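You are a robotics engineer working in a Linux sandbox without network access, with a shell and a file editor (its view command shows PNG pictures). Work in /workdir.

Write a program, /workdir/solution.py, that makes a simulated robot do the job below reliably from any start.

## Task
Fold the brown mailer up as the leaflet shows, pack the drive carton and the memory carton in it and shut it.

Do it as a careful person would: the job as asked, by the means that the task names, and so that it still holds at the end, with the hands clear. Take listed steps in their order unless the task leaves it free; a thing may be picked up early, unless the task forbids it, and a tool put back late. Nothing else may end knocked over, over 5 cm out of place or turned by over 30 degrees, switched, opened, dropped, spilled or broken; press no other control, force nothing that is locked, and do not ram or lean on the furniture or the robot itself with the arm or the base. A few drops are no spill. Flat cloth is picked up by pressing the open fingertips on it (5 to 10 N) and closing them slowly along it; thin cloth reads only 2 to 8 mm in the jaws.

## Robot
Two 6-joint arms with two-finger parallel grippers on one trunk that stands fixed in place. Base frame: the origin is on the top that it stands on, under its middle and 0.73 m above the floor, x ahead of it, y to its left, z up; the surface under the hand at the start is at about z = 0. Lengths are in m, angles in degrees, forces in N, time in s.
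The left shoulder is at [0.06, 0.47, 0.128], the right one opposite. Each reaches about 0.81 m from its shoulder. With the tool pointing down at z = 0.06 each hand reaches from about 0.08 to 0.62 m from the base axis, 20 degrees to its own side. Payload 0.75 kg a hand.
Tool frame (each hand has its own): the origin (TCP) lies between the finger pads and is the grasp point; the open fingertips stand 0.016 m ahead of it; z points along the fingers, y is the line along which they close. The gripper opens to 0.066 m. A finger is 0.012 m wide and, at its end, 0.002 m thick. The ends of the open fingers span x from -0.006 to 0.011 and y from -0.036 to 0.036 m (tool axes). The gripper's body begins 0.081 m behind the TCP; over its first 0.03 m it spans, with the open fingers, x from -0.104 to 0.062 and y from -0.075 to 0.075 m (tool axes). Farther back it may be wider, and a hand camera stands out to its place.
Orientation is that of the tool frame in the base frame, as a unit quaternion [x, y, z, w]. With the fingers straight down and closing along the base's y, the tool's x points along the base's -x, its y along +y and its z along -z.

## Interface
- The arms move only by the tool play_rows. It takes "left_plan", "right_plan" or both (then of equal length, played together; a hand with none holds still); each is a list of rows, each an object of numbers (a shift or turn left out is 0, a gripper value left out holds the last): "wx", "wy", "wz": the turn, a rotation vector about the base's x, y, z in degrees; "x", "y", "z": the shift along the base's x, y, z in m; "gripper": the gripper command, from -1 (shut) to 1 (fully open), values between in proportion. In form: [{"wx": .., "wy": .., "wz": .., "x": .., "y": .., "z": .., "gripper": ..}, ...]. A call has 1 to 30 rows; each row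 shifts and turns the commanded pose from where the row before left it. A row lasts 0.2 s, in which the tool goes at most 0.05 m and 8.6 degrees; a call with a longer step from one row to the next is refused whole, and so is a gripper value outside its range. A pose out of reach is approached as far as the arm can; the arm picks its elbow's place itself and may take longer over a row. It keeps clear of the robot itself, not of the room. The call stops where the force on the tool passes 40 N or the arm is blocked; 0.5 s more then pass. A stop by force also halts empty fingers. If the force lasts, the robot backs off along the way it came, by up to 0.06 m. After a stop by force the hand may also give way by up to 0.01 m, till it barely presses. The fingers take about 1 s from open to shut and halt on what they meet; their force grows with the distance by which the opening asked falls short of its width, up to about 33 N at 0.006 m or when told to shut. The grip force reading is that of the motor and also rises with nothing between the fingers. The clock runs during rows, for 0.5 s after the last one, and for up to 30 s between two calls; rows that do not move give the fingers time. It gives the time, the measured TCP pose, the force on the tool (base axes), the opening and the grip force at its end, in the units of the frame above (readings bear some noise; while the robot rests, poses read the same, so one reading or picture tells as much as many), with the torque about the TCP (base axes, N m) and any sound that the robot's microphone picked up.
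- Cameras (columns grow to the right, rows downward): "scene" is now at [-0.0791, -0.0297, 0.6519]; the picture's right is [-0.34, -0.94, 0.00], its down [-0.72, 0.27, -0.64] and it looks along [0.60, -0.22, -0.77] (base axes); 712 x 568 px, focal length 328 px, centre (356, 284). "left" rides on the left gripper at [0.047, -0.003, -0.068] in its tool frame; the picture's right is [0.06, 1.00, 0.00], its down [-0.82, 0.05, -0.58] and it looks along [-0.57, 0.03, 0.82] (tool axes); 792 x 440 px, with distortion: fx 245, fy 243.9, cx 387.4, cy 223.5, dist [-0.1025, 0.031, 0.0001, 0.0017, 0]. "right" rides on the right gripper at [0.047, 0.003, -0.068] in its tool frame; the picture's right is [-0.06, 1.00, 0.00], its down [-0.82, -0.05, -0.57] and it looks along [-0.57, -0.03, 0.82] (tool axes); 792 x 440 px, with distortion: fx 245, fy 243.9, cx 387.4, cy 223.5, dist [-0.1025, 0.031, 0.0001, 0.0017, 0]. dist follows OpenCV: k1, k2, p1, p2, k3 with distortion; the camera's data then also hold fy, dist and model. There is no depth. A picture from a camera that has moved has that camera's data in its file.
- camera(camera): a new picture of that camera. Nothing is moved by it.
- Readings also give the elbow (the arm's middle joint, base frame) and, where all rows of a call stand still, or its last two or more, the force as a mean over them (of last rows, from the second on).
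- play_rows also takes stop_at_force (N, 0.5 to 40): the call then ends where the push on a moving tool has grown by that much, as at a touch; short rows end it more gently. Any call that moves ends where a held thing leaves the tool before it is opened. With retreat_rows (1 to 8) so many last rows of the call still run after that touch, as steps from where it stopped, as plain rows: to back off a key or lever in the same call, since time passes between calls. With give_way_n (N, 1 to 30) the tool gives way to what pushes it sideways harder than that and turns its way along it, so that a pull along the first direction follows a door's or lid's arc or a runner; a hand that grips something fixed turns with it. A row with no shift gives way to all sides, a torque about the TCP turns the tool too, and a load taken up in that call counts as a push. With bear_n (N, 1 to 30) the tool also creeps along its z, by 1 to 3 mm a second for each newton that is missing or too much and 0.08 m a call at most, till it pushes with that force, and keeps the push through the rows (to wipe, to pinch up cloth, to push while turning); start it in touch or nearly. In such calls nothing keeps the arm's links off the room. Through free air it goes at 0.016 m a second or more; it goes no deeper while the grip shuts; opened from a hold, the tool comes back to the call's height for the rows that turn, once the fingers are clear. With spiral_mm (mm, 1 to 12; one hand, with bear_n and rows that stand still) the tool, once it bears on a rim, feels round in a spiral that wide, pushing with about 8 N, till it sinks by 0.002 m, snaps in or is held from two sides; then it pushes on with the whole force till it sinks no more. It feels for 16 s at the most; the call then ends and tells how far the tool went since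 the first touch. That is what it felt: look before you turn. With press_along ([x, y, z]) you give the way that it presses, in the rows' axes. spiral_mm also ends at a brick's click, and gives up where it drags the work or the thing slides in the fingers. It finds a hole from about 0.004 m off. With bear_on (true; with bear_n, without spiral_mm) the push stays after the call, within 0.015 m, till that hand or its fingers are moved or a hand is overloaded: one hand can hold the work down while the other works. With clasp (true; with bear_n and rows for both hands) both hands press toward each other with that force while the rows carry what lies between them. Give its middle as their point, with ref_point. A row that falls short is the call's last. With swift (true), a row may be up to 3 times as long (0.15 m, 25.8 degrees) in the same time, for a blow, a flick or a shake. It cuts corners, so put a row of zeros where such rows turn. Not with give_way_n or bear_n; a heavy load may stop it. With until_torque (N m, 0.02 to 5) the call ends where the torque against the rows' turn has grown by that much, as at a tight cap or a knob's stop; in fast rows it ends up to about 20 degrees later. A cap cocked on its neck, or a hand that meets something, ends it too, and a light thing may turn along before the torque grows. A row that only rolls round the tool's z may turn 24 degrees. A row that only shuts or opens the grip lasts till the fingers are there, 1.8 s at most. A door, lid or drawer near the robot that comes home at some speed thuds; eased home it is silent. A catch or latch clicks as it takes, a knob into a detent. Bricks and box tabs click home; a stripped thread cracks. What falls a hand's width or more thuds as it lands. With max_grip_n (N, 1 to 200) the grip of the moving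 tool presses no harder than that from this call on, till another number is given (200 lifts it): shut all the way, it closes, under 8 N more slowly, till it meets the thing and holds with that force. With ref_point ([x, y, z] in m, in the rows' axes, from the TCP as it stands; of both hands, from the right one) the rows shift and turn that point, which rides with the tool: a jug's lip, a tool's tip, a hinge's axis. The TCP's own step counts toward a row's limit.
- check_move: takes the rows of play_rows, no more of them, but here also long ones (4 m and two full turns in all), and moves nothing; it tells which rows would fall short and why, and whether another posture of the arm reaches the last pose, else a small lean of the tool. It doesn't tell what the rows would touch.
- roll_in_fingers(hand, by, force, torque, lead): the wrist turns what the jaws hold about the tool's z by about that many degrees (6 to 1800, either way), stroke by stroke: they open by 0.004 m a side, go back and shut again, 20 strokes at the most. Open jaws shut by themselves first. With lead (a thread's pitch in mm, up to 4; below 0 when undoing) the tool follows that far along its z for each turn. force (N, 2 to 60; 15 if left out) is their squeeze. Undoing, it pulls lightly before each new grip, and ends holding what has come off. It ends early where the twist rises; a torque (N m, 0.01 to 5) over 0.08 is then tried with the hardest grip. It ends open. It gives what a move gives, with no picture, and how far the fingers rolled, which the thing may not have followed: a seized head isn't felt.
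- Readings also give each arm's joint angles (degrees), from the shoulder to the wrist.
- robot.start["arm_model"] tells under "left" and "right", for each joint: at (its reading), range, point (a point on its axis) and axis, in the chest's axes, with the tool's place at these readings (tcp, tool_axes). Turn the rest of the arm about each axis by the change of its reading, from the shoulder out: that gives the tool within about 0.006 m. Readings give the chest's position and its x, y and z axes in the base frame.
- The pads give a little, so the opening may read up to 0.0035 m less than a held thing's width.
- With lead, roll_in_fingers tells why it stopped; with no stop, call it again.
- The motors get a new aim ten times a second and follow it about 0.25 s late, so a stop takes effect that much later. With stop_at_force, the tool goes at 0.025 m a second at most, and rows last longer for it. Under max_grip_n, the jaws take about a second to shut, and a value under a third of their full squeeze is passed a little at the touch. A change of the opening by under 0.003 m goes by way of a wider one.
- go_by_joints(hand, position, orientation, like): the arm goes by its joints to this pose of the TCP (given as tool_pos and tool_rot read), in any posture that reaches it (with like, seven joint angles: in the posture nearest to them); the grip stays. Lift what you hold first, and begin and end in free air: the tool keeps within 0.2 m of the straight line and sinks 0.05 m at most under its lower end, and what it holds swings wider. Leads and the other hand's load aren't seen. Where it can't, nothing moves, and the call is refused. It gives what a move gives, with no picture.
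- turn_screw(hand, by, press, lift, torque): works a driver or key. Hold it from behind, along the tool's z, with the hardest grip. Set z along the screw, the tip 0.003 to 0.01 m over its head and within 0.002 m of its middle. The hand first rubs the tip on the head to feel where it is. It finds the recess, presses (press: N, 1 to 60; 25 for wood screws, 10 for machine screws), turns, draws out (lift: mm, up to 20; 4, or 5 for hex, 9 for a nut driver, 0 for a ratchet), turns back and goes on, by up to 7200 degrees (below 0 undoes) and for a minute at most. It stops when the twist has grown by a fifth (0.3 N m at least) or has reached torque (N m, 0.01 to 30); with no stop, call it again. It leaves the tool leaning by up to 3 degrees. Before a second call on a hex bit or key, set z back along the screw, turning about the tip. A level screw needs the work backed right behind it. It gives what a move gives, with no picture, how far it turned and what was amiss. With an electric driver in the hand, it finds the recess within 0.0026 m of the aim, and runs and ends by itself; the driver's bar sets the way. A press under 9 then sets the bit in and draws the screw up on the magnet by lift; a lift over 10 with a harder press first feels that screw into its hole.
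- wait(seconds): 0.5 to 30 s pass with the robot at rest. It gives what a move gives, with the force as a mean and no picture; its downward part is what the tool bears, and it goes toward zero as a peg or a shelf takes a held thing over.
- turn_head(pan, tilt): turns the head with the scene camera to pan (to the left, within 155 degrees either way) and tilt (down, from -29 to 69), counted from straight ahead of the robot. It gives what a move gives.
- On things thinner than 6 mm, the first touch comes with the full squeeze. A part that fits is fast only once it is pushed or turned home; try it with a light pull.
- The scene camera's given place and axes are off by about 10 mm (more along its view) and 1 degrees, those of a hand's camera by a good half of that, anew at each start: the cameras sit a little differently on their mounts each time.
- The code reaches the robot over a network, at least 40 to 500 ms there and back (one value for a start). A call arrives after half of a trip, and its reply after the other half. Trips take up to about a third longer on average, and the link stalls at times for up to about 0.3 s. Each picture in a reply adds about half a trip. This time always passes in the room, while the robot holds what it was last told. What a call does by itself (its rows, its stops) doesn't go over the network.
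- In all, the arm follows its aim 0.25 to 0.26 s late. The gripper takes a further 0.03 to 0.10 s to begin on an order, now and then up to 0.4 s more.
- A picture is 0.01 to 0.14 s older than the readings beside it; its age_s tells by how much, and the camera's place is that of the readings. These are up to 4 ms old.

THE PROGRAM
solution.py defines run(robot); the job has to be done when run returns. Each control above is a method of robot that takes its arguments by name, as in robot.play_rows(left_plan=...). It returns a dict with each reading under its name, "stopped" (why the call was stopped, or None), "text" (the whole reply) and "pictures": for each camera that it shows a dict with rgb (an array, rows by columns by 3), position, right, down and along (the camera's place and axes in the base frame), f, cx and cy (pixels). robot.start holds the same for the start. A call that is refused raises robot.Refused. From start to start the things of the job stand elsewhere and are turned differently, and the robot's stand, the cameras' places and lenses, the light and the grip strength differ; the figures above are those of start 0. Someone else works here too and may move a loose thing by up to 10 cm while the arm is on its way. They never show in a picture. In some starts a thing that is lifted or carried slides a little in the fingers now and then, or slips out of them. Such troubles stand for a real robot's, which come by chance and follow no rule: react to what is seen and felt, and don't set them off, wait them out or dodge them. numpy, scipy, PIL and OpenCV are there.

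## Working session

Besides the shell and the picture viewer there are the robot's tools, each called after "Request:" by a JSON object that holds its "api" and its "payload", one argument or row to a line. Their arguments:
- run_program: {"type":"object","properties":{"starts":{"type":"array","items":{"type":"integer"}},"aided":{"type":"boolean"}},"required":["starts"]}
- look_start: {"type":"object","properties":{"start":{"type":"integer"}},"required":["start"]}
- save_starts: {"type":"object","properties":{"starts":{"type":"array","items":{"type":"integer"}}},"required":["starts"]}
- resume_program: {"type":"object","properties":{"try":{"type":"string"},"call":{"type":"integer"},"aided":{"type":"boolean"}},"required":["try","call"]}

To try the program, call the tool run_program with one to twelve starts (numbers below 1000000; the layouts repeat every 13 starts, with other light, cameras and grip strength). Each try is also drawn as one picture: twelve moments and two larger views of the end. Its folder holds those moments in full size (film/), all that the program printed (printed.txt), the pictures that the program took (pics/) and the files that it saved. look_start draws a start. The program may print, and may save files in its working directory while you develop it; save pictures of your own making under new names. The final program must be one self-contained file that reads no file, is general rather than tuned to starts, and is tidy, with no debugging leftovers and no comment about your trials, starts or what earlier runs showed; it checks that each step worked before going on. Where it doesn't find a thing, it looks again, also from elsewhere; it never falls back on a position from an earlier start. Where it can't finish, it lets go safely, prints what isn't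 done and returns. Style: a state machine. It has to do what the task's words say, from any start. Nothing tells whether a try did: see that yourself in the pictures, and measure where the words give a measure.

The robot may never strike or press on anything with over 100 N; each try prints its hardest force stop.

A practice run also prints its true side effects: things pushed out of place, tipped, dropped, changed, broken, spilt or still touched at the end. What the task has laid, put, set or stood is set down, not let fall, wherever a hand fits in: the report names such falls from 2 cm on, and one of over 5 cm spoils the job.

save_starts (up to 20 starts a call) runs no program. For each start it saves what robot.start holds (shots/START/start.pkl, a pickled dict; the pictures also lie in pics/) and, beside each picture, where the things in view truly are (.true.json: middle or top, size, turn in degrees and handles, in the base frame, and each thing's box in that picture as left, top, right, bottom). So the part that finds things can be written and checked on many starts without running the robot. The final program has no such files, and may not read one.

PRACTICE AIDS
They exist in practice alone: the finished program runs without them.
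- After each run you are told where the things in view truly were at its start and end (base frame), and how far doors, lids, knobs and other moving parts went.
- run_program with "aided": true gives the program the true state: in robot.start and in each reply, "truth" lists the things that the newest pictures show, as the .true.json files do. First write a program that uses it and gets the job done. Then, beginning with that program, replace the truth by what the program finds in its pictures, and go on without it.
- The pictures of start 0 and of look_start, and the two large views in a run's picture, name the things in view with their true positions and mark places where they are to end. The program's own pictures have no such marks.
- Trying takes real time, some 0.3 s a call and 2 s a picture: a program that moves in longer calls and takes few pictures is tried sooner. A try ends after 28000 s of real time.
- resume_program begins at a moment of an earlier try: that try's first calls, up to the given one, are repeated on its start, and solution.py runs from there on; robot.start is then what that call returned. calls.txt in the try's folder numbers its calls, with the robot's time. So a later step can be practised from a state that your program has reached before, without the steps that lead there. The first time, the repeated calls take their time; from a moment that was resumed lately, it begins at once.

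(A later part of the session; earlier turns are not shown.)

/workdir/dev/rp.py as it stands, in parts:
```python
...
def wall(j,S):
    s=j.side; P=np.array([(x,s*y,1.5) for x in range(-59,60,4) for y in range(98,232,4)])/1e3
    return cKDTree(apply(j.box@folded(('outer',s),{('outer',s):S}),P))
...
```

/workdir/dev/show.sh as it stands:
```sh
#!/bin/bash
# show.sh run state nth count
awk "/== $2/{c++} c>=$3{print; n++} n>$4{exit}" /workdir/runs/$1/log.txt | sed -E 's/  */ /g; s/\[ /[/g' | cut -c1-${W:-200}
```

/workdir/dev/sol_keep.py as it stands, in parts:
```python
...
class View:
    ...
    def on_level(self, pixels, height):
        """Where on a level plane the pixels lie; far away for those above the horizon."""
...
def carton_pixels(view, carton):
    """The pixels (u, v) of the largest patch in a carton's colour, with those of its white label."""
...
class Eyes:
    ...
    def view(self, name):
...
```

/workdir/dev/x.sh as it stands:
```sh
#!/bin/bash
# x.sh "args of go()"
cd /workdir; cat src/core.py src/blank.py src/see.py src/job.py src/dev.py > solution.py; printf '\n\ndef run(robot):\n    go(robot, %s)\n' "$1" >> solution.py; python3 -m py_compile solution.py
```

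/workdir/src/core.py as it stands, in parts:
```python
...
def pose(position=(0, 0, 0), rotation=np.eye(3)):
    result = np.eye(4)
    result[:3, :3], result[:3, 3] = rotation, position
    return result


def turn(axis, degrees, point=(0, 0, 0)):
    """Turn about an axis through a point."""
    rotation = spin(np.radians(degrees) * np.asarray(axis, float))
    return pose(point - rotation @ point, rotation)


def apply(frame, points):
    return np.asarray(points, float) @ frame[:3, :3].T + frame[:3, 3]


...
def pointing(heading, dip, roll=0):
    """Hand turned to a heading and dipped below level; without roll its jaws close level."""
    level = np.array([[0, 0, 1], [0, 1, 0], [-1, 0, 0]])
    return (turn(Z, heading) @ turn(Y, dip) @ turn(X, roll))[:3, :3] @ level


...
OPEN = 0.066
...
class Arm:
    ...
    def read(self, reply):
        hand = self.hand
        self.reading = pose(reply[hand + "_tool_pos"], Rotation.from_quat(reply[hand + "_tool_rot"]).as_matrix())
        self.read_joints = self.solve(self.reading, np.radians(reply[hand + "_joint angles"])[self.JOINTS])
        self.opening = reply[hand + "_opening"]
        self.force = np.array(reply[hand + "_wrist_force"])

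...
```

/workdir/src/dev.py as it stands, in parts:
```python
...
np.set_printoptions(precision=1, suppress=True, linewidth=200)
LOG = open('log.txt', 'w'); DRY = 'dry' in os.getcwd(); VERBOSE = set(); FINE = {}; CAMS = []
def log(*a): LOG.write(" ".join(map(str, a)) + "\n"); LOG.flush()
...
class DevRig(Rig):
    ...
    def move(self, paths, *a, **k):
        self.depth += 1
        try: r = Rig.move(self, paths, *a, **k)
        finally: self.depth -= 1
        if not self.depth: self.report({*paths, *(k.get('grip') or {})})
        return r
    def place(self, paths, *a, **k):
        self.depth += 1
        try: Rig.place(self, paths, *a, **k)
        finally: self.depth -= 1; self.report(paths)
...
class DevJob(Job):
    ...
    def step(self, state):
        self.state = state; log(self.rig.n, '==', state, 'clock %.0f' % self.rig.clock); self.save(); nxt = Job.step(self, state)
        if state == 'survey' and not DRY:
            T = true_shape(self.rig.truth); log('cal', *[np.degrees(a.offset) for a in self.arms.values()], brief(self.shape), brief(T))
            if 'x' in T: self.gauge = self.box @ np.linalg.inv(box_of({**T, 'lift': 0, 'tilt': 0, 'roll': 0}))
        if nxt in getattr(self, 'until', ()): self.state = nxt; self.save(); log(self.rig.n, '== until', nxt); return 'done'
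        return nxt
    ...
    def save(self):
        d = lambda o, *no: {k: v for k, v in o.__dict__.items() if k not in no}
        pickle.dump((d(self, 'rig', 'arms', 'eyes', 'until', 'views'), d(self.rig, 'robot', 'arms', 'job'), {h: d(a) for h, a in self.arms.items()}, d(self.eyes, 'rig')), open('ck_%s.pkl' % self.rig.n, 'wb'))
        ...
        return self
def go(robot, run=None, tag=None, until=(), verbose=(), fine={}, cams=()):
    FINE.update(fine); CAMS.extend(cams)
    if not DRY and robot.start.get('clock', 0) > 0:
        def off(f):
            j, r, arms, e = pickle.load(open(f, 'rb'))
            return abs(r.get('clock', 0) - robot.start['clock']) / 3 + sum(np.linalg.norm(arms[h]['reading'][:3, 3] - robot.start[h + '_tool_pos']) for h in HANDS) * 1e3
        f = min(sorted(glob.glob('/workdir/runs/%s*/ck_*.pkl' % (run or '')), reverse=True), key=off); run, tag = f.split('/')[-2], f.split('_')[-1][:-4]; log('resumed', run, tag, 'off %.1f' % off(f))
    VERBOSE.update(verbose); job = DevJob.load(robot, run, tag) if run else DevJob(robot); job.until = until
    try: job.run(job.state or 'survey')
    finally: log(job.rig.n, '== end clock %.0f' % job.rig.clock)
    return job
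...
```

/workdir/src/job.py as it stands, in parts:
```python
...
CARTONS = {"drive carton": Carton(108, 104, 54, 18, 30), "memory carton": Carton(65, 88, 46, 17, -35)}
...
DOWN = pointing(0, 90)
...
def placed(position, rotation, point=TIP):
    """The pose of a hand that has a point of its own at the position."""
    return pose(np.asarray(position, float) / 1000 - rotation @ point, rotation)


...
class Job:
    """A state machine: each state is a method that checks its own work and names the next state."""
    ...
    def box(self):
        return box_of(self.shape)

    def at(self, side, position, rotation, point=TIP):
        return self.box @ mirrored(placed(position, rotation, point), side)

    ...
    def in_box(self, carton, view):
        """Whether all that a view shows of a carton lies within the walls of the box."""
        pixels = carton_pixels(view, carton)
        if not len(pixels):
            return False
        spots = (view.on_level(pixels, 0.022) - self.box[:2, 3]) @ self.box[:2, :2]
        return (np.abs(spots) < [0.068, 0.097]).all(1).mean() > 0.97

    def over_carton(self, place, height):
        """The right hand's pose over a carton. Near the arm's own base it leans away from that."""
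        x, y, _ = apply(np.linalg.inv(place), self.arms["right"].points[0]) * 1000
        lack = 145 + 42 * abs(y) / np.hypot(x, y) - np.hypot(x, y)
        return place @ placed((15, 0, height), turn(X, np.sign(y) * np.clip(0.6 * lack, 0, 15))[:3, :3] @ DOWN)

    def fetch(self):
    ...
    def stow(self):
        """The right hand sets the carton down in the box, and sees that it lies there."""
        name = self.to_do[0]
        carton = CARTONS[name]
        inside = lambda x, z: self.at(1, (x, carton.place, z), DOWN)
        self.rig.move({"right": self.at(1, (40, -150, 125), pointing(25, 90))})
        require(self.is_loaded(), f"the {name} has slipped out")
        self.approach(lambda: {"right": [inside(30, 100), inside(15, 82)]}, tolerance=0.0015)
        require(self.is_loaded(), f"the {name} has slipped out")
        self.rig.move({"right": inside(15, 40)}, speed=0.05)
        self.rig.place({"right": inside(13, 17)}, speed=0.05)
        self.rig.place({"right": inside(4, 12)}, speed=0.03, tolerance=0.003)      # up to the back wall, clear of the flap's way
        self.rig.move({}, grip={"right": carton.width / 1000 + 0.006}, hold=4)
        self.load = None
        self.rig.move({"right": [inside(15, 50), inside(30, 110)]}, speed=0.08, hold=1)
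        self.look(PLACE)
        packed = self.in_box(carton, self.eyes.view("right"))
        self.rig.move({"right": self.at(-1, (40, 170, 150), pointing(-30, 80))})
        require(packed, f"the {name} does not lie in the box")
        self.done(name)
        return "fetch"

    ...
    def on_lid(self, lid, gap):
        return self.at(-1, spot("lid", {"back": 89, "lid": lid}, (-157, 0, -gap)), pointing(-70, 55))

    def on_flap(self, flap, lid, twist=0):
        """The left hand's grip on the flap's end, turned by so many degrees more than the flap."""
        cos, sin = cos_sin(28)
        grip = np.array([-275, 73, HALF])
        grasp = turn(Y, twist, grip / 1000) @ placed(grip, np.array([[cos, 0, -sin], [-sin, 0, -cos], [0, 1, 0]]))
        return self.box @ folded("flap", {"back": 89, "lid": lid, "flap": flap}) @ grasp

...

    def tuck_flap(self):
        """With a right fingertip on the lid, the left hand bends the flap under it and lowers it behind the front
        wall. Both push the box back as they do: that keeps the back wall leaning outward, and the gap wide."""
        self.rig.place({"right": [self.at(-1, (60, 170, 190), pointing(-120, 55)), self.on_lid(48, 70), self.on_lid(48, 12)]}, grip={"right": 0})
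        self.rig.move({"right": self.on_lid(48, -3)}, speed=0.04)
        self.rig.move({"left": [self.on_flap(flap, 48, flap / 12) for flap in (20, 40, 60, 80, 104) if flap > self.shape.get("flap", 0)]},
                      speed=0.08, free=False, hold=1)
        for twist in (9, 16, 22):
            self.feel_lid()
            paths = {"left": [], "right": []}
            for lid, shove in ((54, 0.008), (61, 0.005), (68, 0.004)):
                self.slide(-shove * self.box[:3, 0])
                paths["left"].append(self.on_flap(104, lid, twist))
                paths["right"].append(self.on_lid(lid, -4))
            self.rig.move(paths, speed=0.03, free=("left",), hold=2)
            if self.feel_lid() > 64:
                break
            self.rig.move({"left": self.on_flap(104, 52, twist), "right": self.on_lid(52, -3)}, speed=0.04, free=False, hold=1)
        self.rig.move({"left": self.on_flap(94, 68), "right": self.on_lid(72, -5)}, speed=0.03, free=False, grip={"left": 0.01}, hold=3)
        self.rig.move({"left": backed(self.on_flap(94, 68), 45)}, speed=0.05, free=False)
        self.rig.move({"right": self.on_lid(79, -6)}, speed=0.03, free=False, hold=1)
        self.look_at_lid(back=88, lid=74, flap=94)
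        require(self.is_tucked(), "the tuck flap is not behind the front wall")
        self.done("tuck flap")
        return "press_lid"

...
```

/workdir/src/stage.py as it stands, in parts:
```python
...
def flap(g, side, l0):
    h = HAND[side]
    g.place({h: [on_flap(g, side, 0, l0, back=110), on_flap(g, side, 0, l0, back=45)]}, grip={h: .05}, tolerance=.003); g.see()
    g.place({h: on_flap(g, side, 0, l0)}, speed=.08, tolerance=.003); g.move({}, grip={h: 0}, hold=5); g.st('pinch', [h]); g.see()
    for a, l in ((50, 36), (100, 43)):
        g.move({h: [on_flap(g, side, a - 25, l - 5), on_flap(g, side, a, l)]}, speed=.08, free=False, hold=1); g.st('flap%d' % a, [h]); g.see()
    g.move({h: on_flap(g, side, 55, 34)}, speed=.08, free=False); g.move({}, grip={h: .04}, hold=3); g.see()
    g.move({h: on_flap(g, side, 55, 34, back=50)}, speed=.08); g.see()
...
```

```bash
cd /workdir; W=170 dev/show.sh 095_start32 turn_box 1 75
```

```text
265 == turn_box clock 606
266 mv leave_lid+2 L[15 88 92] e[4 0 1] F[-12 12 2] o36.1
267 mv leave_lid+4 L[45 87 111] e[1 -2 -1] F[-18 15 -1] o36.1
268 mv leave_lid+5 L[41 159 107] e[-2 1 -4] F[17 -12 -3] o36.1
269 mv turn_box+4 R[-12 -75 88] e[0 1 -4] r[-1 0 0] F[13 12 -2] o2.1/23
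270 mv turn_box+5 L[42 190 172] e[2 0 2] F[2 0 -5] o36.1
271 carton mem [-9 -37 12 0 0]
271 look turn_box+6 fit 1.28 (237 13 y-18.9 t0 l0 r0) err [1 0 0] [0 0 0] l.w=88/88 r.w=88/88
271 == grip_flap clock 620
273 mv grip_flap+3 L[60 102 159] e[0 -1 -1] F[-9 3 8] o49.9
275 mv grip_flap+5 L[60 72 160] e[0 -1 1] F[-7 4 5] o49.9
276 mv grip_flap+6 L[60 70 160] e[0 -3 0] F[-4 2 6] o2.3/23
277 mv leave_lid+2 R[16 -89 89] e[0 1 -2] r[-1 0 0] F[2 3 -2] o36.0
278 mv leave_lid+4 R[49 -90 111] e[1 1 0] r[0 -1 0] F[-9 -14 1] o36.0
279 mv leave_lid+5 R[48 -162 107] e[-1 0 -5] r[-1 1 0] F[8 14 -4] o36.0
280 mv grip_flap+12 L[49 73 168] e[-3 0 -1] F[-10 2 4] o1.9/23
281 look grip_flap+13 fit 1.23 (245 10 y-21.7 t0 l0 r0) err [2 0 -1] [-1 0 0] Lid=45/51
281 == tuck_flap clock 639
283 mv tuck_flap+3 R[-43 0 97] e[1 0 -1] F[-1 1 6] o0.3
284 mv tuck_flap+4 R[-38 1 90] e[-4 1 2] F[-4 1 9] o0.3
285 mv tuck_flap+5 L[43 79 104] e[1 6 -4] F[-11 4 0] o4.6/23
286 mv tuck_flap+14 L[53 71 86] e[2 -2 15] F[-13 5 12] o7.8/23 R[-27 3 85] e[0 3 9] F[0 -1 13] o0.3
287 mv tuck_flap+17 L[42 72 97] e[-3 -1 -5] F[16 0 -8] o5.7/23 R[-36 2 87] e[-4 2 2] F[0 0 -6] o0.3
288 mv tuck_flap+14 L[52 72 78] e[1 -1 7] F[-14 4 1] o6.2/23 R[-26 4 85] e[1 4 9] F[3 0 11] o0.3
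289 mv tuck_flap+17 L[43 73 99] e[-2 0 -2] F[17 -2 -10] o5.9/23 R[-34 3 89] e[-2 3 4] F[0 1 -6] o0.3
290 mv tuck_flap+14 L[54 72 81] e[2 -1 10] F[-13 3 2] o8.0/23 R[-25 5 86] e[2 5 11] F[4 -3 9] o0.3
291 mv tuck_flap+17 L[44 72 102] e[-1 -1 1] F[16 -2 -10] o7.6/23 R[-34 5 91] e[-2 5 5] F[-1 6 -3] o0.3
292 mv tuck_flap+18 L[60 72 79] e[2 -1 6] F[-1 2 6] o8.7/1 R[-29 3 80] e[-3 3 7] F[-3 3 11] o0.3
293 mv tuck_flap+19 L[50 110 99] e[-1 -3 6] F[12 -3 -7] o10.0/0
294 mv tuck_flap+20 R[-26 4 76] e[-1 4 8] F[-1 1 10] o0.3
295 mv look_at_lid+2 L[98 137 133] e[3 2 -2] F[5 0 -5] o65.4
296 carton dri [-2 29 12 1 0]
296 carton mem [-6 -40 12 0 0]
297 look look_at_lid+3 fit 1.25 (198 25 y-12.9 t0 l0 r0) err [-1 0 0] [0 0 0] Lid=80/81 Flap=58/57
PRINT tuck_flap: the tuck flap is not behind the front wall
297 == recover clock 686
298 mv withdraw+7 L[137 171 183] e[4 0 0] F[0 -2 -8] o65.4
299 mv withdraw+8 L[24 275 191] e[-3 2 1] F[11 -3 2] o65.4
300 mv withdraw+7 R[-46 -24 163] e[-1 2 -2] F[1 3 -9] o0.3
301 mv withdraw+8 R[152 -283 193] e[-1 0 3] F[2 4 -8] o0.3
302 mv look_at_lid+2 L[101 134 136] e[6 -1 1] F[-13 2 -1] o65.4
304 look look_at_lid+3 fit 1.18 (195 15 y-12.7 t0 l0 r0) err [0 0 0] [0 0 -1] Lid=63/64 Flap=53/52
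304 == grip_flap clock 710
306 mv grip_flap+3 L[77 103 97] e[0 0 -1] F[-9 6 3] o31.8
307 mv grip_flap+5 L[78 74 98] e[0 1 1] F[-8 7 4] o31.8
308 mv grip_flap+6 L[79 72 98] e[1 -1 1] F[-6 6 8] o1.8/23
309 mv grip_flap+12 L[59 73 135] e[-3 0 -2] F[-10 2 5] o1.8/23
310 look grip_flap+13 fit 1.30 (240 10 y-20.7 t0 l0 r0) err [2 1 -1] [-1 0 0] Lid=49/50 Flap=50/52
310 == tuck_flap clock 730
314 mv tuck_flap+3 R[-45 -2 96] e[-1 -2 -2] F[-2 17 -1] o0.3
315 mv tuck_flap+4 R[-34 0 93] e[0 0 6] F[-2 2 5] o0.3
316 mv tuck_flap+5 L[42 78 103] e[0 5 -6] F[-10 3 -1] o3.6/23
317 mv tuck_flap+14 L[53 71 83] e[2 -2 12] F[-13 5 9] o6.2/22 R[-26 3 91] e[1 3 15] F[0 1 12] o0.3
318 mv tuck_flap+17 L[42 73 97] e[-3 0 -4] F[16 0 -10] o4.4/24 R[-37 3 94] e[-5 3 9] F[-1 0 -7] o0.3
319 mv tuck_flap+14 L[52 71 78] e[1 -2 7] F[-13 3 2] o5.4/23 R[-26 3 91] e[1 3 15] F[0 1 10] o0.3
320 mv tuck_flap+17 L[44 71 100] e[-1 -2 -1] F[16 -2 -9] o5.1/23 R[-35 3 95] e[-3 3 10] F[0 3 -6] o0.3
321 mv tuck_flap+14 L[53 72 80] e[2 -1 9] F[-14 2 2] o7.1/23 R[-25 4 92] e[2 4 16] F[3 -5 8] o0.3
322 mv tuck_flap+17 L[45 73 102] e[0 0 1] F[14 -3 -9] o6.8/23 R[-34 3 97] e[-2 3 12] F[0 3 -6] o0.3
323 mv tuck_flap+18 L[61 73 80] e[3 0 7] F[4 1 6] o10.1/0 R[-28 1 84] e[-2 1 12] F[-2 -1 10] o0.3
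324 mv tuck_flap+19 L[51 111 98] e[0 -2 6] F[12 -4 -7] o9.7/0
325 mv tuck_flap+20 R[-27 1 80] e[-2 1 13] F[-3 0 11] o0.3
326 mv look_at_lid+2 L[98 135 135] e[3 0 0] F[7 0 -4] o66.0
327 carton dri [0 28 12 1 0]
327 carton mem [-5 -43 12 0 0]
328 look look_at_lid+3 fit 1.20 (185 25 y-15.1 t0 l0 r0) err [-1 0 0] [0 0 -1] Lid=75/76 Flap=59/56
PRINT tuck_flap: the tuck flap is not behind the front wall
328 == recover clock 775
329 mv withdraw+7 L[132 174 184] e[3 0 -1] F[-1 -2 -8] o66.0
330 mv withdraw+8 L[25 278 191] e[-4 1 1] F[12 -3 3] o66.0
331 mv withdraw+7 R[-38 -31 170] e[-1 0 4] F[-1 4 -8] o0.3
332 mv withdraw+8 R[177 -273 194] e[-1 0 4] F[-2 -1 -8] o0.3
333 mv look_at_lid+2 L[100 135 135] e[5 0 0] F[-13 3 -2] o66.0
335 look look_at_lid+3 fit 1.20 (184 20 y-14.9 t0 l0 r0) err [-1 0 0] [0 0 -1] Lid=63/64 Flap=59/57
335 == grip_flap clock 800
336 mv grip_flap+3 L[76 105 94] e[0 2 0] F[-9 6 4] o31.9
337 mv grip_flap+5 L[76 73 95] e[0 0 0] F[-8 7 4] o31.9
```

```bash
cd /workdir; for s in 095_start31 095_start38; do W=170 dev/show.sh $s grip_flap 1 18; done
```

```text
259 == grip_flap clock 555
261 mv grip_flap+3 L[62 103 160] e[1 0 2] F[-10 4 8] o49.9
265 mv grip_flap+5 L[60 74 155] e[-1 1 -3] F[11 -5 -11] o49.9
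266 mv grip_flap+6 L[59 74 158] e[-2 1 0] F[8 -4 0] o1.9/29
267 mv leave_lid+2 R[17 -86 87] e[1 -1 -4] r[-1 0 -1] F[6 11 -1] o35.8
268 mv leave_lid+4 R[50 -87 108] e[2 0 -4] r[0 0 -1] F[-10 -15 0] o35.8
269 mv leave_lid+5 R[46 -157 110] e[-1 0 -2] r[-1 0 0] F[9 15 -5] o35.8
270 mv grip_flap+12 L[53 72 170] e[1 -1 1] F[-12 2 8] o1.9/29
271 look grip_flap+13 fit 1.25 (253 1 y-21.8 t0 l0 r0) err [2 1 0] [0 0 1] Lid=42/50 Flap=3/0
271 == tuck_flap clock 575
273 mv tuck_flap+3 R[-43 0 97] e[0 0 -1] F[0 2 7] o0.0
274 mv tuck_flap+4 R[-37 1 90] e[-4 1 3] F[-4 1 9] o0.0
275 mv tuck_flap+5 L[47 75 108] e[4 2 -1] F[-12 4 0] o2.8/30
276 mv tuck_flap+14 L[49 72 72] e[-2 -1 1] F[-15 3 1] o3.1/30 R[-28 1 80] e[-1 1 4] F[-2 3 10] o0.0
277 mv tuck_flap+18 L[54 73 73] e[-3 0 1] F[12 4 -1] o9.8/0 R[-29 1 79] e[-4 1 7] F[-3 0 14] o0.0
278 mv tuck_flap+19 L[45 108 88] e[-6 -4 -4] F[14 -5 -8] o9.7/0
279 mv tuck_flap+20 R[-28 3 78] e[-3 3 11] F[-3 1 17] o0.0
280 mv look_at_lid+2 L[98 134 135] e[3 -1 0] F[14 -1 -3] o65.7
281 carton dri [-3 28 12 0 0]
279 == grip_flap clock 548
281 mv grip_flap+3 L[57 101 160] e[-2 -2 0] F[-11 2 8] o49.6
284 mv grip_flap+5 L[59 73 159] e[-1 0 0] F[9 -4 -8] o49.6
285 mv grip_flap+6 L[58 73 162] e[-2 0 2] F[5 -4 0] o1.9/25
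286 mv leave_lid+2 R[17 -89 89] e[-4 -3 -3] r[-3 0 0] F[-3 -4 -4] o36.2
287 mv leave_lid+4 R[50 -88 109] e[-3 0 -2] r[-2 0 0] F[-10 -13 1] o36.2
288 mv leave_lid+5 R[51 -160 108] e[-2 -2 -4] r[-1 0 0] F[9 13 -3] o36.2
289 mv grip_flap+12 L[51 73 167] e[0 0 -1] F[-13 2 8] o1.7/25
290 look grip_flap+13 fit 1.26 (245 5 y-20.9 t0 l0 r0) err [1 1 0] [0 0 0] Lid=46/51
290 == tuck_flap clock 566
294 mv tuck_flap+3 R[-46 1 100] e[-2 1 2] F[1 -4 -6] o0.0
295 mv tuck_flap+4 R[-37 0 91] e[-3 0 4] F[-4 3 10] o0.0
296 mv tuck_flap+5 L[45 79 104] e[3 6 -5] F[-13 4 -1] o3.4/25
297 mv tuck_flap+14 L[50 73 71] e[-1 0 0] F[-7 3 -1] o4.1/26 R[-27 0 80] e[0 0 5] F[-1 1 11] o0.0
298 mv tuck_flap+18 L[56 72 74] e[-2 -1 1] F[12 3 -1] o10.0/0 R[-29 0 80] e[-3 0 7] F[-2 -4 11] o0.0
299 mv tuck_flap+19 L[46 108 92] e[-5 -4 -1] F[14 -4 -7] o9.9/0
300 mv tuck_flap+20 R[-28 2 78] e[-3 2 11] F[-4 -1 15] o0.0
301 mv look_at_lid+2 L[96 137 130] e[1 2 -5] F[4 0 -6] o65.5
302 carton mem [-8 -39 12 2 0]
```

```bash
cd /workdir; W=170 dev/show.sh 095_start32 grip_flap 3 18; for d in runs/093_* runs/095_*; do echo -n "$(basename $d) "; grep -E "tuck_flap\+(5|14) " $d/log.txt | head -2 | sed -E 's/  */ /g; s/\[ /[/g; s/^[0-9]+ mv tuck_flap//; s/F\[[^]]*\]//g; s/o0\.[0-9]//' | tr '\n' ' '; echo; done
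```

```text
335 == grip_flap clock 800
336 mv grip_flap+3 L[76 105 94] e[0 2 0] F[-9 6 4] o31.9
337 mv grip_flap+5 L[76 73 95] e[0 0 0] F[-8 7 4] o31.9
338 mv grip_flap+6 L[76 71 94] e[0 -2 0] F[-7 4 5] o2.0/22
339 mv grip_flap+12 L[60 74 131] e[-1 1 -2] F[-11 2 5] o2.0/23
340 look grip_flap+13 fit 1.30 (241 8 y-19.9 t0 l0 r0) err [3 0 0] [-1 0 0] Lid=49/50 Flap=54/57
340 == tuck_flap clock 820
344 mv tuck_flap+3 R[-43 1 101] e[1 1 3] F[0 2 -9] o0.3
345 mv tuck_flap+4 R[-35 0 91] e[-2 0 3] F[0 -5 3] o0.3
346 mv tuck_flap+5 L[43 78 103] e[1 5 -6] F[-9 4 -1] o3.6/24
347 mv tuck_flap+14 L[51 72 75] e[0 -1 5] F[-13 5 3] o4.8/23 R[-28 0 84] e[-2 0 8] F[1 0 10] o0.3
348 mv tuck_flap+18 L[55 73 74] e[-3 0 1] F[11 5 -4] o10.2/0 R[-32 2 81] e[-6 2 9] F[-5 3 13] o0.3
349 mv tuck_flap+19 L[45 108 92] e[-6 -5 -1] F[12 -4 -8] o10.0/0
350 mv tuck_flap+20 R[-31 2 80] e[-6 2 12] F[-4 1 14] o0.3
351 mv look_at_lid+2 L[99 135 135] e[4 0 0] F[11 0 -3] o65.4
352 carton mem [-6 -45 12 1 0]
353 look look_at_lid+3 fit 1.20 (227 14 y-13.1 t0 l0 r0) err [-2 0 0] [0 0 -1] B=86/87 Lid=76/76 Flap=92/79
353 == press_lid clock 853
355 mv press_lid+3 L[40 60 124] e[0 0 -1] F[-10 7 1] o0.0
093_start13 +5 L[42 80 101] e[0 7 -7]  o3.3/34 +14 L[50 74 71] e[-2 1 0]  o4.0/33 R[-28 1 82] e[-1 1 6]   
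093_start14 +5 L[45 76 107] e[3 3 -2]  o3.5/23 +14 L[50 73 72] e[-2 0 1]  o4.3/22 R[-28 -1 80] e[-1 -1 4]   
093_start15 
093_start17 +5 L[42 79 102] e[0 6 -6]  o3.1/33 +14 L[50 75 73] e[-1 2 2]  o3.6/33 R[-28 -2 81] e[-1 -2 5]   
093_start19 +5 L[47 79 107] e[5 6 -2]  o3.1/33 +14 L[50 73 71] e[-1 0 0]  o3.9/33 R[-30 -2 78] e[-3 -2 2]   
093_start20 +5 L[44 76 104] e[2 3 -5]  o3.5/30 +14 L[53 69 88] e[2 -4 17]  o6.4/30 R[-27 5 88] e[0 5 12]   
093_start21 +5 L[42 79 103] e[0 6 -6]  o3.7/24 +14 L[50 75 71] e[-1 2 0]  o4.7/24 R[-28 1 81] e[-1 1 5]   
093_start22 +5 L[41 79 104] e[-2 6 -5]  o4.2/21 +14 L[50 72 72] e[-1 -1 1]  o5.3/21 R[-29 -1 83] e[-2 -1 7]   
093_start25 +5 L[43 79 104] e[1 6 -4]  o3.4/30 +14 L[49 73 72] e[-2 0 1]  o4.6/29 R[-29 -1 80] e[-2 -1 4]   
093_start29 +5 L[46 77 104] e[4 4 -5]  o2.5/32 +14 L[49 74 72] e[-2 1 1]  o3.1/32 R[-29 1 85] e[-3 1 9]   
095_start28 +5 L[43 80 103] e[1 7 -5]  o3.2/33 +14 L[54 77 71] e[2 4 0]  o3.6/33 R[-27 2 83] e[0 2 7]   
095_start31 +5 L[47 75 108] e[4 2 -1]  o2.8/30 +14 L[49 72 72] e[-2 -1 1]  o3.1/30 R[-28 1 80] e[-1 1 4]   
095_start32 +5 L[43 79 104] e[1 6 -4]  o4.6/23 +14 L[53 71 86] e[2 -2 15]  o7.8/23 R[-27 3 85] e[0 3 9]   
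095_start33 +5 L[43 79 102] e[0 6 -6]  o3.8/24 +14 L[49 72 72] e[-2 -1 1]  o4.5/24 R[-27 0 81] e[0 0 5]   
095_start36 +5 L[43 80 103] e[1 7 -6]  o2.9/32 +14 L[49 75 71] e[-2 2 0]  o4.1/33 R[-30 0 79] e[-3 0 3]   
095_start37 +5 L[45 77 105] e[3 4 -4]  o2.8/31 +14 L[52 75 71] e[1 2 0]  o3.7/31 R[-28 1 80] e[-1 1 4]   
095_start38 +5 L[45 79 104] e[3 6 -5]  o3.4/25 +14 L[50 73 71] e[-1 0 0]  o4.1/26 R[-27 0 80] e[0 0 5]   
095_start39 +5 L[44 76 100] e[2 3 -8]  o2.9/33 +14 L[48 72 72] e[-3 -1 1]  o4.0/33 R[-27 -3 81] e[0 -3 5]   
095_start40 +5 L[42 80 102] e[0 7 -7]  o3.3/33 +14 L[49 73 73] e[-2 0 2]  o3.7/33 R[-28 0 84] e[-1 0 8]   
095_start41 +5 L[49 79 106] e[7 6 -2]  o2.3/33 +14 L[52 75 72] e[1 2 1]  o3.0/33 R[-29 2 80] e[-2 2 4]   
```

```bash
cd /workdir; cp src/job.py dev/job_095.py; python3 - <<'E'
s=open('src/job.py').read()
def rep(a,b):
    global s
    assert s.count(a)==1,a
    s=s.replace(a,b)
rep('''        """Whether all that a view shows of a carton lies within the walls of the box."""
        pixels = carton_pixels(view, carton)
        if not len(pixels):
            return False
        spots = (view.on_level(pixels, 0.022) - self.box[:2, 3]) @ self.box[:2, :2]
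        return (np.abs(spots) < [0.068, 0.097]).all(1).mean() > 0.97
''','''        """Whether all that a view shows of a carton lies within the box, and leaves room for the tuck flap."""
        pixels = carton_pixels(view, carton)
        if not len(pixels):
            return False
        spots = (view.on_level(pixels, 0.021) - self.box[:2, 3]) @ self.box[:2, :2] * 1000
        front = 50 + 2 * max(self.failures["stow"] - 1, 0)
        return (np.abs(spots) < [68, 97]).all(1).mean() > 0.97 and np.percentile(spots[:, 0], 99.5) < front
''')
rep('''        """The right hand's pose over a carton. Near the arm's own base it leans away from that."""
        x, y, _ = apply(np.linalg.inv(place), self.arms["right"].points[0]) * 1000
        lack = 145 + 42 * abs(y) / np.hypot(x, y) - np.hypot(x, y)
        return place @ placed((15, 0, height), turn(X, np.sign(y) * np.clip(0.6 * lack, 0, 15))[:3, :3] @ DOWN)
''','''        """The right hand's pose over the next carton. Near the arm's own base it leans and shifts away from that."""
        x, y, _ = apply(np.linalg.inv(place), self.arms["right"].points[0]) * 1000
        share = np.sign(y) * np.clip((145 + 42 * abs(y) / np.hypot(x, y) - np.hypot(x, y)) / 25, 0, 1)
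        room = (OPEN * 1000 - CARTONS[self.to_do[0]].width) / 2 - 4
        return place @ placed((15, -share * room, height), turn(X, 15 * share)[:3, :3] @ DOWN)
''')
rep('''        self.rig.place({"right": inside(13, 17)}, speed=0.05)
        self.rig.place({"right": inside(4, 12)}, speed=0.03, tolerance=0.003)      # up to the back wall, clear of the flap's way
''','''        self.rig.place({"right": inside(14, 17)}, speed=0.05)
        self.rig.move({"right": [inside(end + 4, 16), inside(end, 8)]}, speed=0.03)
''')
rep('''        inside = lambda x, z: self.at(1, (x, carton.place, z), DOWN)
''','''        inside = lambda x, z: self.at(1, (x, carton.place, z), DOWN)
        end = 102 - carton.length       # the long carton goes right up to the back wall, out of the flap's way
''')
rep('''[inside(15, 50), inside(30, 110)]''','''[inside(end + 4, 45), inside(30, 110)]''')
a=s.index('    def tuck_flap(self):'); b=s.index('        self.rig.move({"left": self.on_flap(94, 68), "right"')
s=s[:a]+'''    def tuck_flap(self):
        """With a right fingertip behind the foot of the box, the left hand bends the flap under the lid and lowers it
        behind the front wall. It pushes back as it does: the back wall then leans outward, which widens the gap."""
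        stop, push = pointing(-50, 52), pose(-0.008 * self.box[:3, 0])
        self.rig.place({"right": [self.at(-1, (60, 170, 190), pointing(-120, 55)), self.at(-1, (-85, 20, 120), stop),
                                  self.at(-1, (-76, -50, 25), stop), self.at(-1, (-67, -50, 12), stop)]}, grip={"right": 0}, tolerance=0.002)
        self.rig.move({"left": [self.on_flap(flap, 48, flap / 12) for flap in (20, 40, 60, 80) if flap > self.shape.get("flap", 0)]
                       + [push @ self.on_flap(104, 48, 9)]}, speed=0.08, hold=1)
        for lid in (54, 61, 68):
            self.rig.move({"left": [push @ self.on_flap(104, lid, 9)]}, speed=0.03, free=False)
        self.rig.move({"right": [self.at(-1, (-85, -40, 40), stop), self.at(-1, (-80, -20, 100), stop), self.on_lid(68, 20)]})
        self.rig.move({"right": self.on_lid(68, -4)}, speed=0.04)
'''+s[b:]
open('src/job.py','w').write(s)
E
dev/x.sh ""; GAP=.015 python3 dev/dry.py 2>&1 | tail -20; cat dev/dry.py | head -40; grep -n "271 " runs/095_start32/calls.txt; grep -c '!!' runs/095_start32/log.txt
```

```text
85 WARN push_ear+14 l.cam/l.w l.rail/l.w
106 WARN seat_tabs+6 gap 10 L.rail/R.rail row 7/10
110 WARN leave_wall+5 left elbow 502
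138 WARN stow+12 r.cam/Lid
139 WARN stow+13 r.cam/Lid
143 WARN fetch+11 right elbow 526
144 WARN fetch+11 right elbow 522
145 WARN fetch+21 right elbow 504
148 WARN fetch+27 right elbow 524
149 WARN stow+6 right elbow 516
158 WARN fold_wings+6 left elbow 504 right elbow 503
161 WARN fold_wings+12 gap 8 L.d405/R.d405 row 4/23
162 WARN fold_wings+14 gap 14 L.rail/R.rail row 5/15
175 WARN tuck_flap+4 r.rail/Lid right post
180 WARN tuck_flap+10 right post
181 WARN tuck_flap+11 r.rail/Flap r.rail/Lid
182 WARN tuck_flap+12 r.rail/Flap
184 WARN tuck_flap+14 r.rail/Flap
PRINT The mailer is folded, packed and shut.

#!/usr/bin/env python3
"""dry run of solution.py on a perfect robot: reach, wrist singularity, hand clearance"""
import sys,os,pickle,glob,numpy as np
from scipy.spatial.transform import Rotation as Rot
os.makedirs('/tmp/dry',exist_ok=True); os.chdir('/tmp/dry'); sys.path.insert(0,'/workdir')
import solution as S
def hull(op):
    h=op/2
    parts=[]
    for s in (-1,1):
        parts.append(np.array([(x,s*y,z) for z,xs,ys in ((.016,(-.003,.009),(h,h+.002)),(-.06,(-.028,.028),(h,h+.034))) for x in xs for y in ys]))
    box=lambda xs,ys,zs: np.array([(x,y,z) for x in xs for y in ys for z in zs])
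    parts+=[box((-.02,.02),(-.075,.075),(-.072,-.108)),np.array([(x,y,z) for z,xs in ((-.08,(-.104,-.07)),(-.135,(-.135,-.07))) for x in xs for y in (-.023,.023)]),box((.03,.062),(-.012,.012),(-.06,-.09)),box((-.035,.035),(-.035,.035),(-.108,-.26))]
    return parts
def cloud(op):
    u=np.linspace(0,1,5); W=np.array([[a*b*c for a in (1-i,i) for b in (1-j,j) for c in (1-k,k)] for i in u for j in u for k in u])
    return np.concatenate([W@p for p in hull(op)])
from scipy.spatial import cKDTree
PN=['f-','f+','rail','d405','cam','wrist']
import cv2
G=[(i,(x/1e3,y/1e3,.0015)) for i,p in enumerate(S.PANELS.values()) for x in range(-294,123,5) for y in range(-230,231,5) if cv2.pointPolygonTest(np.float32(p[3]),(x,y),False)>=0]
GP=np.array([g[0] for g in G]); GX=np.array([g[1] for g in G])
class Dry:
    Refused=RuntimeError
    def __init__(s): s.start=pickle.load(open('/workdir/shots/8/start.pkl','rb')); s.rig=None
    def __getattr__(s,n): return lambda **a: dict(text='',stopped=None,pictures={a.get('camera'):None})
def call(self,name,**a):
    self.n+=1
    if name=='play_rows':
        rows={h:a.get(h+'_plan') for h in S.HANDS}; n=max(len(r or []) for r in rows.values()); pitch={}; extra=set(); Fr=S.frames_of(self.job.shape); tree=cKDTree(np.einsum('nij,nj->ni',Fr[GP,:3,:3],GX)+Fr[GP,:3,3]); gap=1; low={}; elb={}
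        for h in S.HANDS:
            arm=self.arms[h]
            if not hasattr(arm,'sim'): arm.sim=arm.reading.copy()
        for i in range(n):
            C={}
            for h in S.HANDS:
                arm=self.arms[h]
                if rows[h]:
                    r=rows[h][i]; g=lambda *k: np.array([r.get(x,0.) for x in k])
                    arm.sim=S.pose(arm.sim[:3,3]+g('x','y','z'),S.spin(np.radians(g('wx','wy','wz')))@arm.sim[:3,:3])
271:271 620.3 s camera
2
```

```bash
cd /workdir; sed -n 40,80p dev/dry.py; grep -n -A14 "== tuck_flap" /tmp/dry/log.txt | sed -E 's/  */ /g; s/\[ /[/g' | cut -c1-200
```

```text
                    arm.sim=S.pose(arm.sim[:3,3]+g('x','y','z'),S.spin(np.radians(g('wx','wy','wz')))@arm.sim[:3,:3])
                    if 'gripper' in r: arm.opening=(r['gripper']+1)/2*.066
                    arm.read_joints=arm.solve(arm.sim,arm.read_joints); arm.reading=arm.chain(arm.read_joints)[0]
                    pitch[h]=min(pitch.get(h,999),abs(np.degrees(arm.read_joints[4])))
                q=arm.read_joints; ey=abs(S.apply(S.turn(arm.axes[0],np.degrees(q[0]-arm.zero[0]),arm.points[0])@S.turn(arm.axes[1],np.degrees(q[1]-arm.zero[1]),arm.points[1]),arm.points[2])[1])*1e3
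                if rows[h]: elb[h]=max(elb.get(h,0),ey)
                C[h]=S.apply(arm.tool,cloud(arm.opening)); low[h]=min(low.get(h,1),C[h][250:,2].min())
            if self.job.holder: self.arms[self.job.holder].force=np.array([0,0,1.2*self.job.sink])
            for h in S.HANDS:
                if rows[h]:
                    dp=(np.hypot(C[h][:,0],C[h][:,1])-.03).min()
                    if dp<.025: extra.add('%s post'%h)
                    if self.job.state in ('fold_ears','raise_side','roll_inner','press_tabs','fetch','stow','fold_wings','turn_box','grip_flap','tuck_flap','press_lid','grip_front') and h!=self.job.holder or S.where().startswith('park'):
                        d,j=tree.query(C[h][250:]); k=d.argmin()
                        if d[k]<.007: extra.add('%s.%s/%s'%(h[0],PN[2+k//125],S.short(list(S.PANELS)[GP[j[k]]])))
            d,j=cKDTree(C['left']).query(C['right']); k=d.argmin()
            if d[k]<gap: gap=d[k]; who='L.%s/R.%s row %d/%d'%(PN[j[k]//125],PN[k//125],i,n)
        w=sorted(extra)
        for h in pitch:
            arm=self.arms[h]; q=np.degrees(arm.read_joints); m=np.minimum(q-np.degrees(arm.range[:,0]),np.degrees(arm.range[:,1])-q)
            if elb[h]>497: w.append('%s elbow %.0f'%(h,elb[h]))
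            if pitch[h]<14: w.append('%s pitch %.0f'%(h,pitch[h]))
            if m.min()<5 or q[2]>165: w.append('%s limit %s'%(h,q.round()))
            if low[h]<.012: w.append('%s body low %.0f'%(h,low[h]*1e3))
        if gap<float(os.environ.get('GAP',.02)): w.append('gap %.0f %s'%(gap*1e3,who))
        if w: S.log(self.n,'WARN',S.where(),*w)
    return dict(text='',stopped=None,pictures={a.get('camera'):None})
S.DevRig.call=call; S.Arm.FRICTION=S.Arm.FRICTION*0; S.require=lambda c,p:None
LAY=dict(x=331,y=2,yaw=-7.7) if len(sys.argv)<3 else dict(zip(('x','y','yaw'),map(float,sys.argv[2:5])))
S.Eyes.view=lambda s,n: type('V',(),{})(); S.Eyes.register=lambda *a:0; S.Eyes.calibrate=lambda s,v,b:dict(LAY); S.hunt_shape=lambda *a:[dict(LAY)]; S.agreement=lambda *a:1
S.find_carton=lambda v,c,*a: S.on_table(*{'d':(.315,-.391),'m':(.216,-.375)}['dm'[c.hue<100]],81); S.Job.in_box=lambda s,c,p: s.state=='stow'; S.Job.is_loaded=lambda s: s.load is not None
S.brown_cover=lambda v,s,e:-abs(s[e]-80); S.DevJob.save=lambda s:None
_l=S.DevJob.load.__func__
def load(cls,*a):
    g=_l(cls,*a)
    for arm in g.arms.values(): arm.command=arm.reading; arm.lag=arm.lag*0; arm.aim=arm.joints
    return g
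S.DevJob.load=classmethod(load)
S.run(Dry()); print(open('log.txt').read() if sys.argv[1:2]==['v'] else ''.join(l for l in open('log.txt') if 'WARN' in l or 'PRINT' in l) or 'ok')
221:174 == tuck_flap clock 0
222-175 WARN tuck_flap+4 r.rail/Lid right post
223-175 mv tuck_flap+4 R[-67 50 12] e[0 0 0] F[0 0 0] o0.0 [87 36 85 -46 46 86]
224-176 mv tuck_flap+6 L[34 73 109] e[0 0 0] F[0 0 16] o0.0 [38 14 119 87 52 32]
225-177 mv tuck_flap+9 L[38 73 98] e[0 0 0] F[0 0 16] o0.0 [37 17 116 84 54 39]
226-178 mv tuck_flap+9 L[42 73 84] e[0 0 0] F[0 0 16] o0.0 [37 20 113 81 57 46]
227-179 mv tuck_flap+9 L[43 73 71] e[0 0 0] F[0 0 16] o0.0 [36 24 110 79 60 53]
228-180 WARN tuck_flap+10 right post
229-180 mv tuck_flap+10 R[-36 0 98] e[0 0 0] F[0 0 0] o0.0 [80 14 101 -28 37 48]
230-181 WARN tuck_flap+11 r.rail/Flap r.rail/Lid
231-181 mv tuck_flap+11 R[-27 0 76] e[0 0 0] F[0 0 0] o0.0 [78 16 104 -30 33 50]
232-182 WARN tuck_flap+12 r.rail/Flap
233-182 mv tuck_flap+12 L[58 73 73] e[0 0 0] F[0 0 16] o10.0/0 [37 22 114 89 53 29] R[-26 0 73] e[0 0 0] F[0 0 0] o0.0 [78 16 104 -30 32 50]
234-183 mv tuck_flap+13 L[51 113 93] e[0 0 0] F[0 0 16] o10.0/0 [31 17 118 84 57 31]
235-184 WARN tuck_flap+14 r.rail/Flap
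```

```bash
cd /workdir; python3 - <<'E'
s=open('src/job.py').read()
def rep(a,b):
    global s
    assert s.count(a)==1,a
    s=s.replace(a,b)
rep('pointing(-50, 52), pose','pointing(-66, 42), pose')
rep('''[self.at(-1, (60, 170, 190), pointing(-120, 55)), self.at(-1, (-85, 20, 120), stop),
                                  self.at(-1, (-76, -50, 25), stop), self.at(-1, (-67, -50, 12), stop)]''','''[self.at(-1, (-60, 150, 110), pointing(-80, 55)), self.at(-1, (-85, 20, 60), stop),
                                  self.at(-1, (-76, -40, 22), stop), self.at(-1, (-67, -40, 12), stop)]''')
rep('[self.at(-1, (-85, -40, 40), stop), self.at(-1, (-80, -20, 100), stop), self.on_lid(68, 20)]','[self.at(-1, (-80, -20, 40), stop), self.at(-1, (-70, 0, 95), pointing(-70, 50)), self.on_lid(68, 20)]')
open('src/job.py','w').write(s)
E
dev/x.sh ""; GAP=.015 python3 dev/dry.py 2>&1 | tail -7;  grep -n -A14 "== tuck_flap" /tmp/dry/log.txt | sed -E 's/  */ /g; s/\[ /[/g' | cut -c1-200 | head -4; grep '!!' runs/095_start32/log.txt | cut -c1-150
```

```text
175 WARN tuck_flap+4 r.rail/Lid right post right elbow 499
180 WARN tuck_flap+10 r.rail/Lid
181 WARN tuck_flap+11 r.rail/Flap r.rail/Lid
182 WARN tuck_flap+12 r.rail/Flap
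184 WARN tuck_flap+14 r.rail/Flap
PRINT The mailer is folded, packed and shut.

221:174 == tuck_flap clock 0
222-175 WARN tuck_flap+4 r.rail/Lid right post right elbow 499
223-175 mv tuck_flap+4 R[-67 40 12] e[0 0 0] F[0 0 0] o0.0 [87 30 103 -76 30 104]
224-176 mv tuck_flap+6 L[34 73 109] e[0 0 0] F[0 0 16] o0.0 [38 14 119 87 52 32]
129 !! seat_tabs+6  ['heard: click, click']
181 !! seat_tabs+6  ['heard: click, click']
```

```bash
cd /workdir; sed -i 's/pointing(-66, 42), pose/pointing(-18, 62), pose/; s/\[self.at(-1, (-60, 150, 110), pointing(-80, 55)), self.at(-1, (-85, 20, 60), stop),/[self.at(-1, (-40, 170, 130), pointing(-60, 70)), self.at(-1, (-85, 110, 70), stop),/; s/\[self.at(-1, (-80, -20, 40), stop), self.at(-1, (-70, 0, 95), pointing(-70, 50)), self.on_lid(68, 20)\]/[self.at(-1, (-78, -30, 40), stop), self.at(-1, (-72, -10, 95), stop), self.on_lid(68, 20)]/' src/job.py; dev/x.sh ""; GAP=.015 python3 dev/dry.py 2>&1 | tail -7;  grep -n -A14 "== tuck_flap" /tmp/dry/log.txt | sed -E 's/  */ /g; s/\[ /[/g' | cut -c1-200 | head -4
```

```text
176 WARN tuck_flap+4 right post
181 WARN tuck_flap+10 right post
182 WARN tuck_flap+11 r.rail/Flap r.rail/Lid
183 WARN tuck_flap+12 r.rail/Flap
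185 WARN tuck_flap+14 r.rail/Flap
PRINT The mailer is folded, packed and shut.

221:174 == tuck_flap clock 0
222-175 WARN tuck_flap+4 right post right elbow 499
223-176 WARN tuck_flap+4 right post
224-176 mv tuck_flap+4 R[-67 40 12] e[0 0 0] F[0 0 0] o0.0 [86 45 63 -29 73 97]
```

```bash
cd /workdir; dev/x.sh "run='095_start32', verbose=('tuck_flap',), cams=()"
```

```text
(no output)
```

Request:
{"api": "resume_program", "payload": {
  "try": "095_start32",
  "call": 281,
  "aided": true
}}

```text
start 32: the program ran to its end; ended at 757 s after 57 calls; force stops 6, the hardest at 49 N; side effects: none; picture: runs/096_start32/film.png
truly, at the start (base frame, m): brown mailer middle [0.252, 0.035, 0.002], turned 128.0 degrees; drive carton middle [0.239, -0.41, 0.013], turned 0.0 degrees; brown mailer inside top [0.249, 0.033, 0.003], turned 128.0 degrees; memory carton middle [0.238, -0.31, 0.013], turned 0.0 degrees; order tray middle [0.239, -0.36, 0.006], turned 0.0 degrees; brown mailer left inner wall middle [0.376, -0.121, 0.002], turned to 0.0 degrees (shut 90.0, open 0.0); brown mailer right front ear middle [0.247, 0.186, 0.002], turned to -0.0 degrees (shut 90.0, open 0.0); brown mailer left lid wing middle [0.18, -0.163, 0.002], turned to 0.0 degrees (shut 90.0, open 0.0); brown mailer left back ear middle [0.258, -0.115, 0.002], turned to 0.0 degrees (shut 90.0, open 0.0); brown mailer left wall top middle [0.355, -0.094, 0.002], turned to 0.0 degrees (shut 90.0, open 0.0); brown mailer left outer wall middle [0.333, -0.067, 0.002], turned to -0.0 degrees (shut 90.0, open 0.0)
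truly, at the end (base frame, m): brown mailer middle [0.161, -0.012, 0.002], turned 138.0 degrees; drive carton middle [0.142, 0.006, 0.012], turned 46.0 degrees; memory carton middle [0.187, -0.046, 0.012], turned 47.0 degrees; brown mailer right front ear middle [0.108, 0.086, 0.034], turned to 65.6 degrees (shut 90.0, open 0.0); brown mailer front wall middle [0.203, 0.034, 0.033], turned to 84.4 degrees (shut 90.0, open 0.0); brown mailer right outer wall middle [0.064, 0.074, 0.002], turned to -0.1 degrees (shut 90.0, open 0.0); brown mailer right wall top middle [0.038, 0.097, 0.002], turned to 4.4 degrees (shut 90.0, open 0.0); brown mailer right back ear middle [0.069, 0.026, 0.032], turned to 91.1 degrees (shut 90.0, open 0.0); brown mailer right inner wall middle [0.013, 0.12, 0.004], turned to -0.3 degrees (shut 90.0, open 0.0); brown mailer right lid wing middle [0.044, 0.022, 0.122], turned to 0.6 degrees (shut 90.0, open 0.0); brown mailer lid middle [0.126, -0.052, 0.122], turned to 7.9 degrees (shut 90.0, open 0.0); brown mailer back wall middle [0.122, -0.057, 0.033], turned to 89.1 degrees (shut 90.0, open 0.0); brown mailer left wall top middle [0.232, -0.076, 0.064], turned to 92.2 degrees (shut 90.0, open 0.0); brown mailer left inner wall middle [0.23, -0.073, 0.033], turned to 87.2 degrees (shut 90.0, open 0.0); brown mailer left lid wing middle [0.214, -0.113, 0.121], turned to 34.7 degrees (shut 90.0, open 0.0); order tray middle [0.238, -0.36, 0.006], turned 0.0 degrees
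truly, parts that move: brown mailer left inner wall turns from 90 (shut) to 0 (open) degrees: 0 at the start, -0.1 to 118.9 on the way, 87.2 at the end; brown mailer right front ear turns from 90 (shut) to 0 (open) degrees: -0 at the start, -0 to 131.2 on the way, 65.6 at the end; brown mailer left lid wing turns from 90 (shut) to 0 (open) degrees: 0 at the start, -2 to 68.9 on the way, 34.7 at the end; brown mailer left back ear turns from 90 (shut) to 0 (open) degrees: 0 at the start, 0 to 153 on the way, 89.5 at the end; brown mailer left wall top turns from 90 (shut) to 0 (open) degrees: 0 at the start, 0 to 98.8 on the way, 92.2 at the end; brown mailer left outer wall turns from 90 (shut) to 0 (open) degrees: -0 at the start, -2.4 to 90.4 on the way, 89.5 at the end; brown mailer right wall top turns from 90 (shut) to 0 (open) degrees: 0 at the start, 0 to 19.7 on the way, 4.4 at the end; brown mailer right inner wall turns from 90 (shut) to 0 (open) degrees: 0 at the start, -0.3 to 13.9 on the way, -0.3 at the end
tuck_flap: the mailer is not seen
grip_flap: a hand does not get where it should: stopped in row 4 (left hand): the force on the tool passed its limit at 42 N
recover: a hand does not get where it should: left hand out of reach, approached as far as the arm can: row 3 (row 3: the arm would meet the robot's body; short by 0.005 m and 1.0 degrees)
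recover: a hand does not get where it should: left hand out of reach, approached as far as the arm can: row 1 (row 1: the arm would meet the robot's body; short by 0.033 m and 6.0 degrees)
recover: a hand does not get where it should: left hand out of reach, approached as far as the arm can: row 1 (row 1: the arm would meet the robot's body; short by 0.033 m and 6.0 degrees)
recover: a hand does not get where it should: left hand out of reach, approached as far as the arm can: row 1 (row 1: the arm would meet the robot's body; short by 0.034 m and 6.0 degrees)
give_up: a hand does not get where it should: left hand out of reach, approached as far as the arm can: row 1 (row 1: the arm would meet the robot's body; short by 0.034 m and 6.0 degrees)
Not done: tuck flap, lid
```

```bash
cd /workdir; python3 - <<'E'
s=open('src/dev.py').read()
s=s.replace("self.save(); nxt = Job.step(self, state)","self.save()\n        if state in HOOKS and not DRY: HOOKS[state](self)\n        nxt = Job.step(self, state)")
s=s.replace("FINE = {}; CAMS = []","FINE = {}; CAMS = []; HOOKS = {}")
s=s.replace("fine={}, cams=()):\n    FINE.update(fine)","fine={}, cams=(), hooks={}):\n    HOOKS.update(hooks); FINE.update(fine)")
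s=s.replace("def go(robot,","def weak(job): job.rig.move({}, grip={'left': job.arms['left'].opening}, max_grip_n=19)\ndef go(robot,")
open('src/dev.py','w').write(s)
E
dev/x.sh "verbose=('tuck_flap',), hooks={'grip_flap': weak}"; GAP=.015 python3 dev/dry.py 2>&1 | tail -3
```

```text
185 WARN tuck_flap+14 r.rail/Flap
PRINT The mailer is folded, packed and shut.
```

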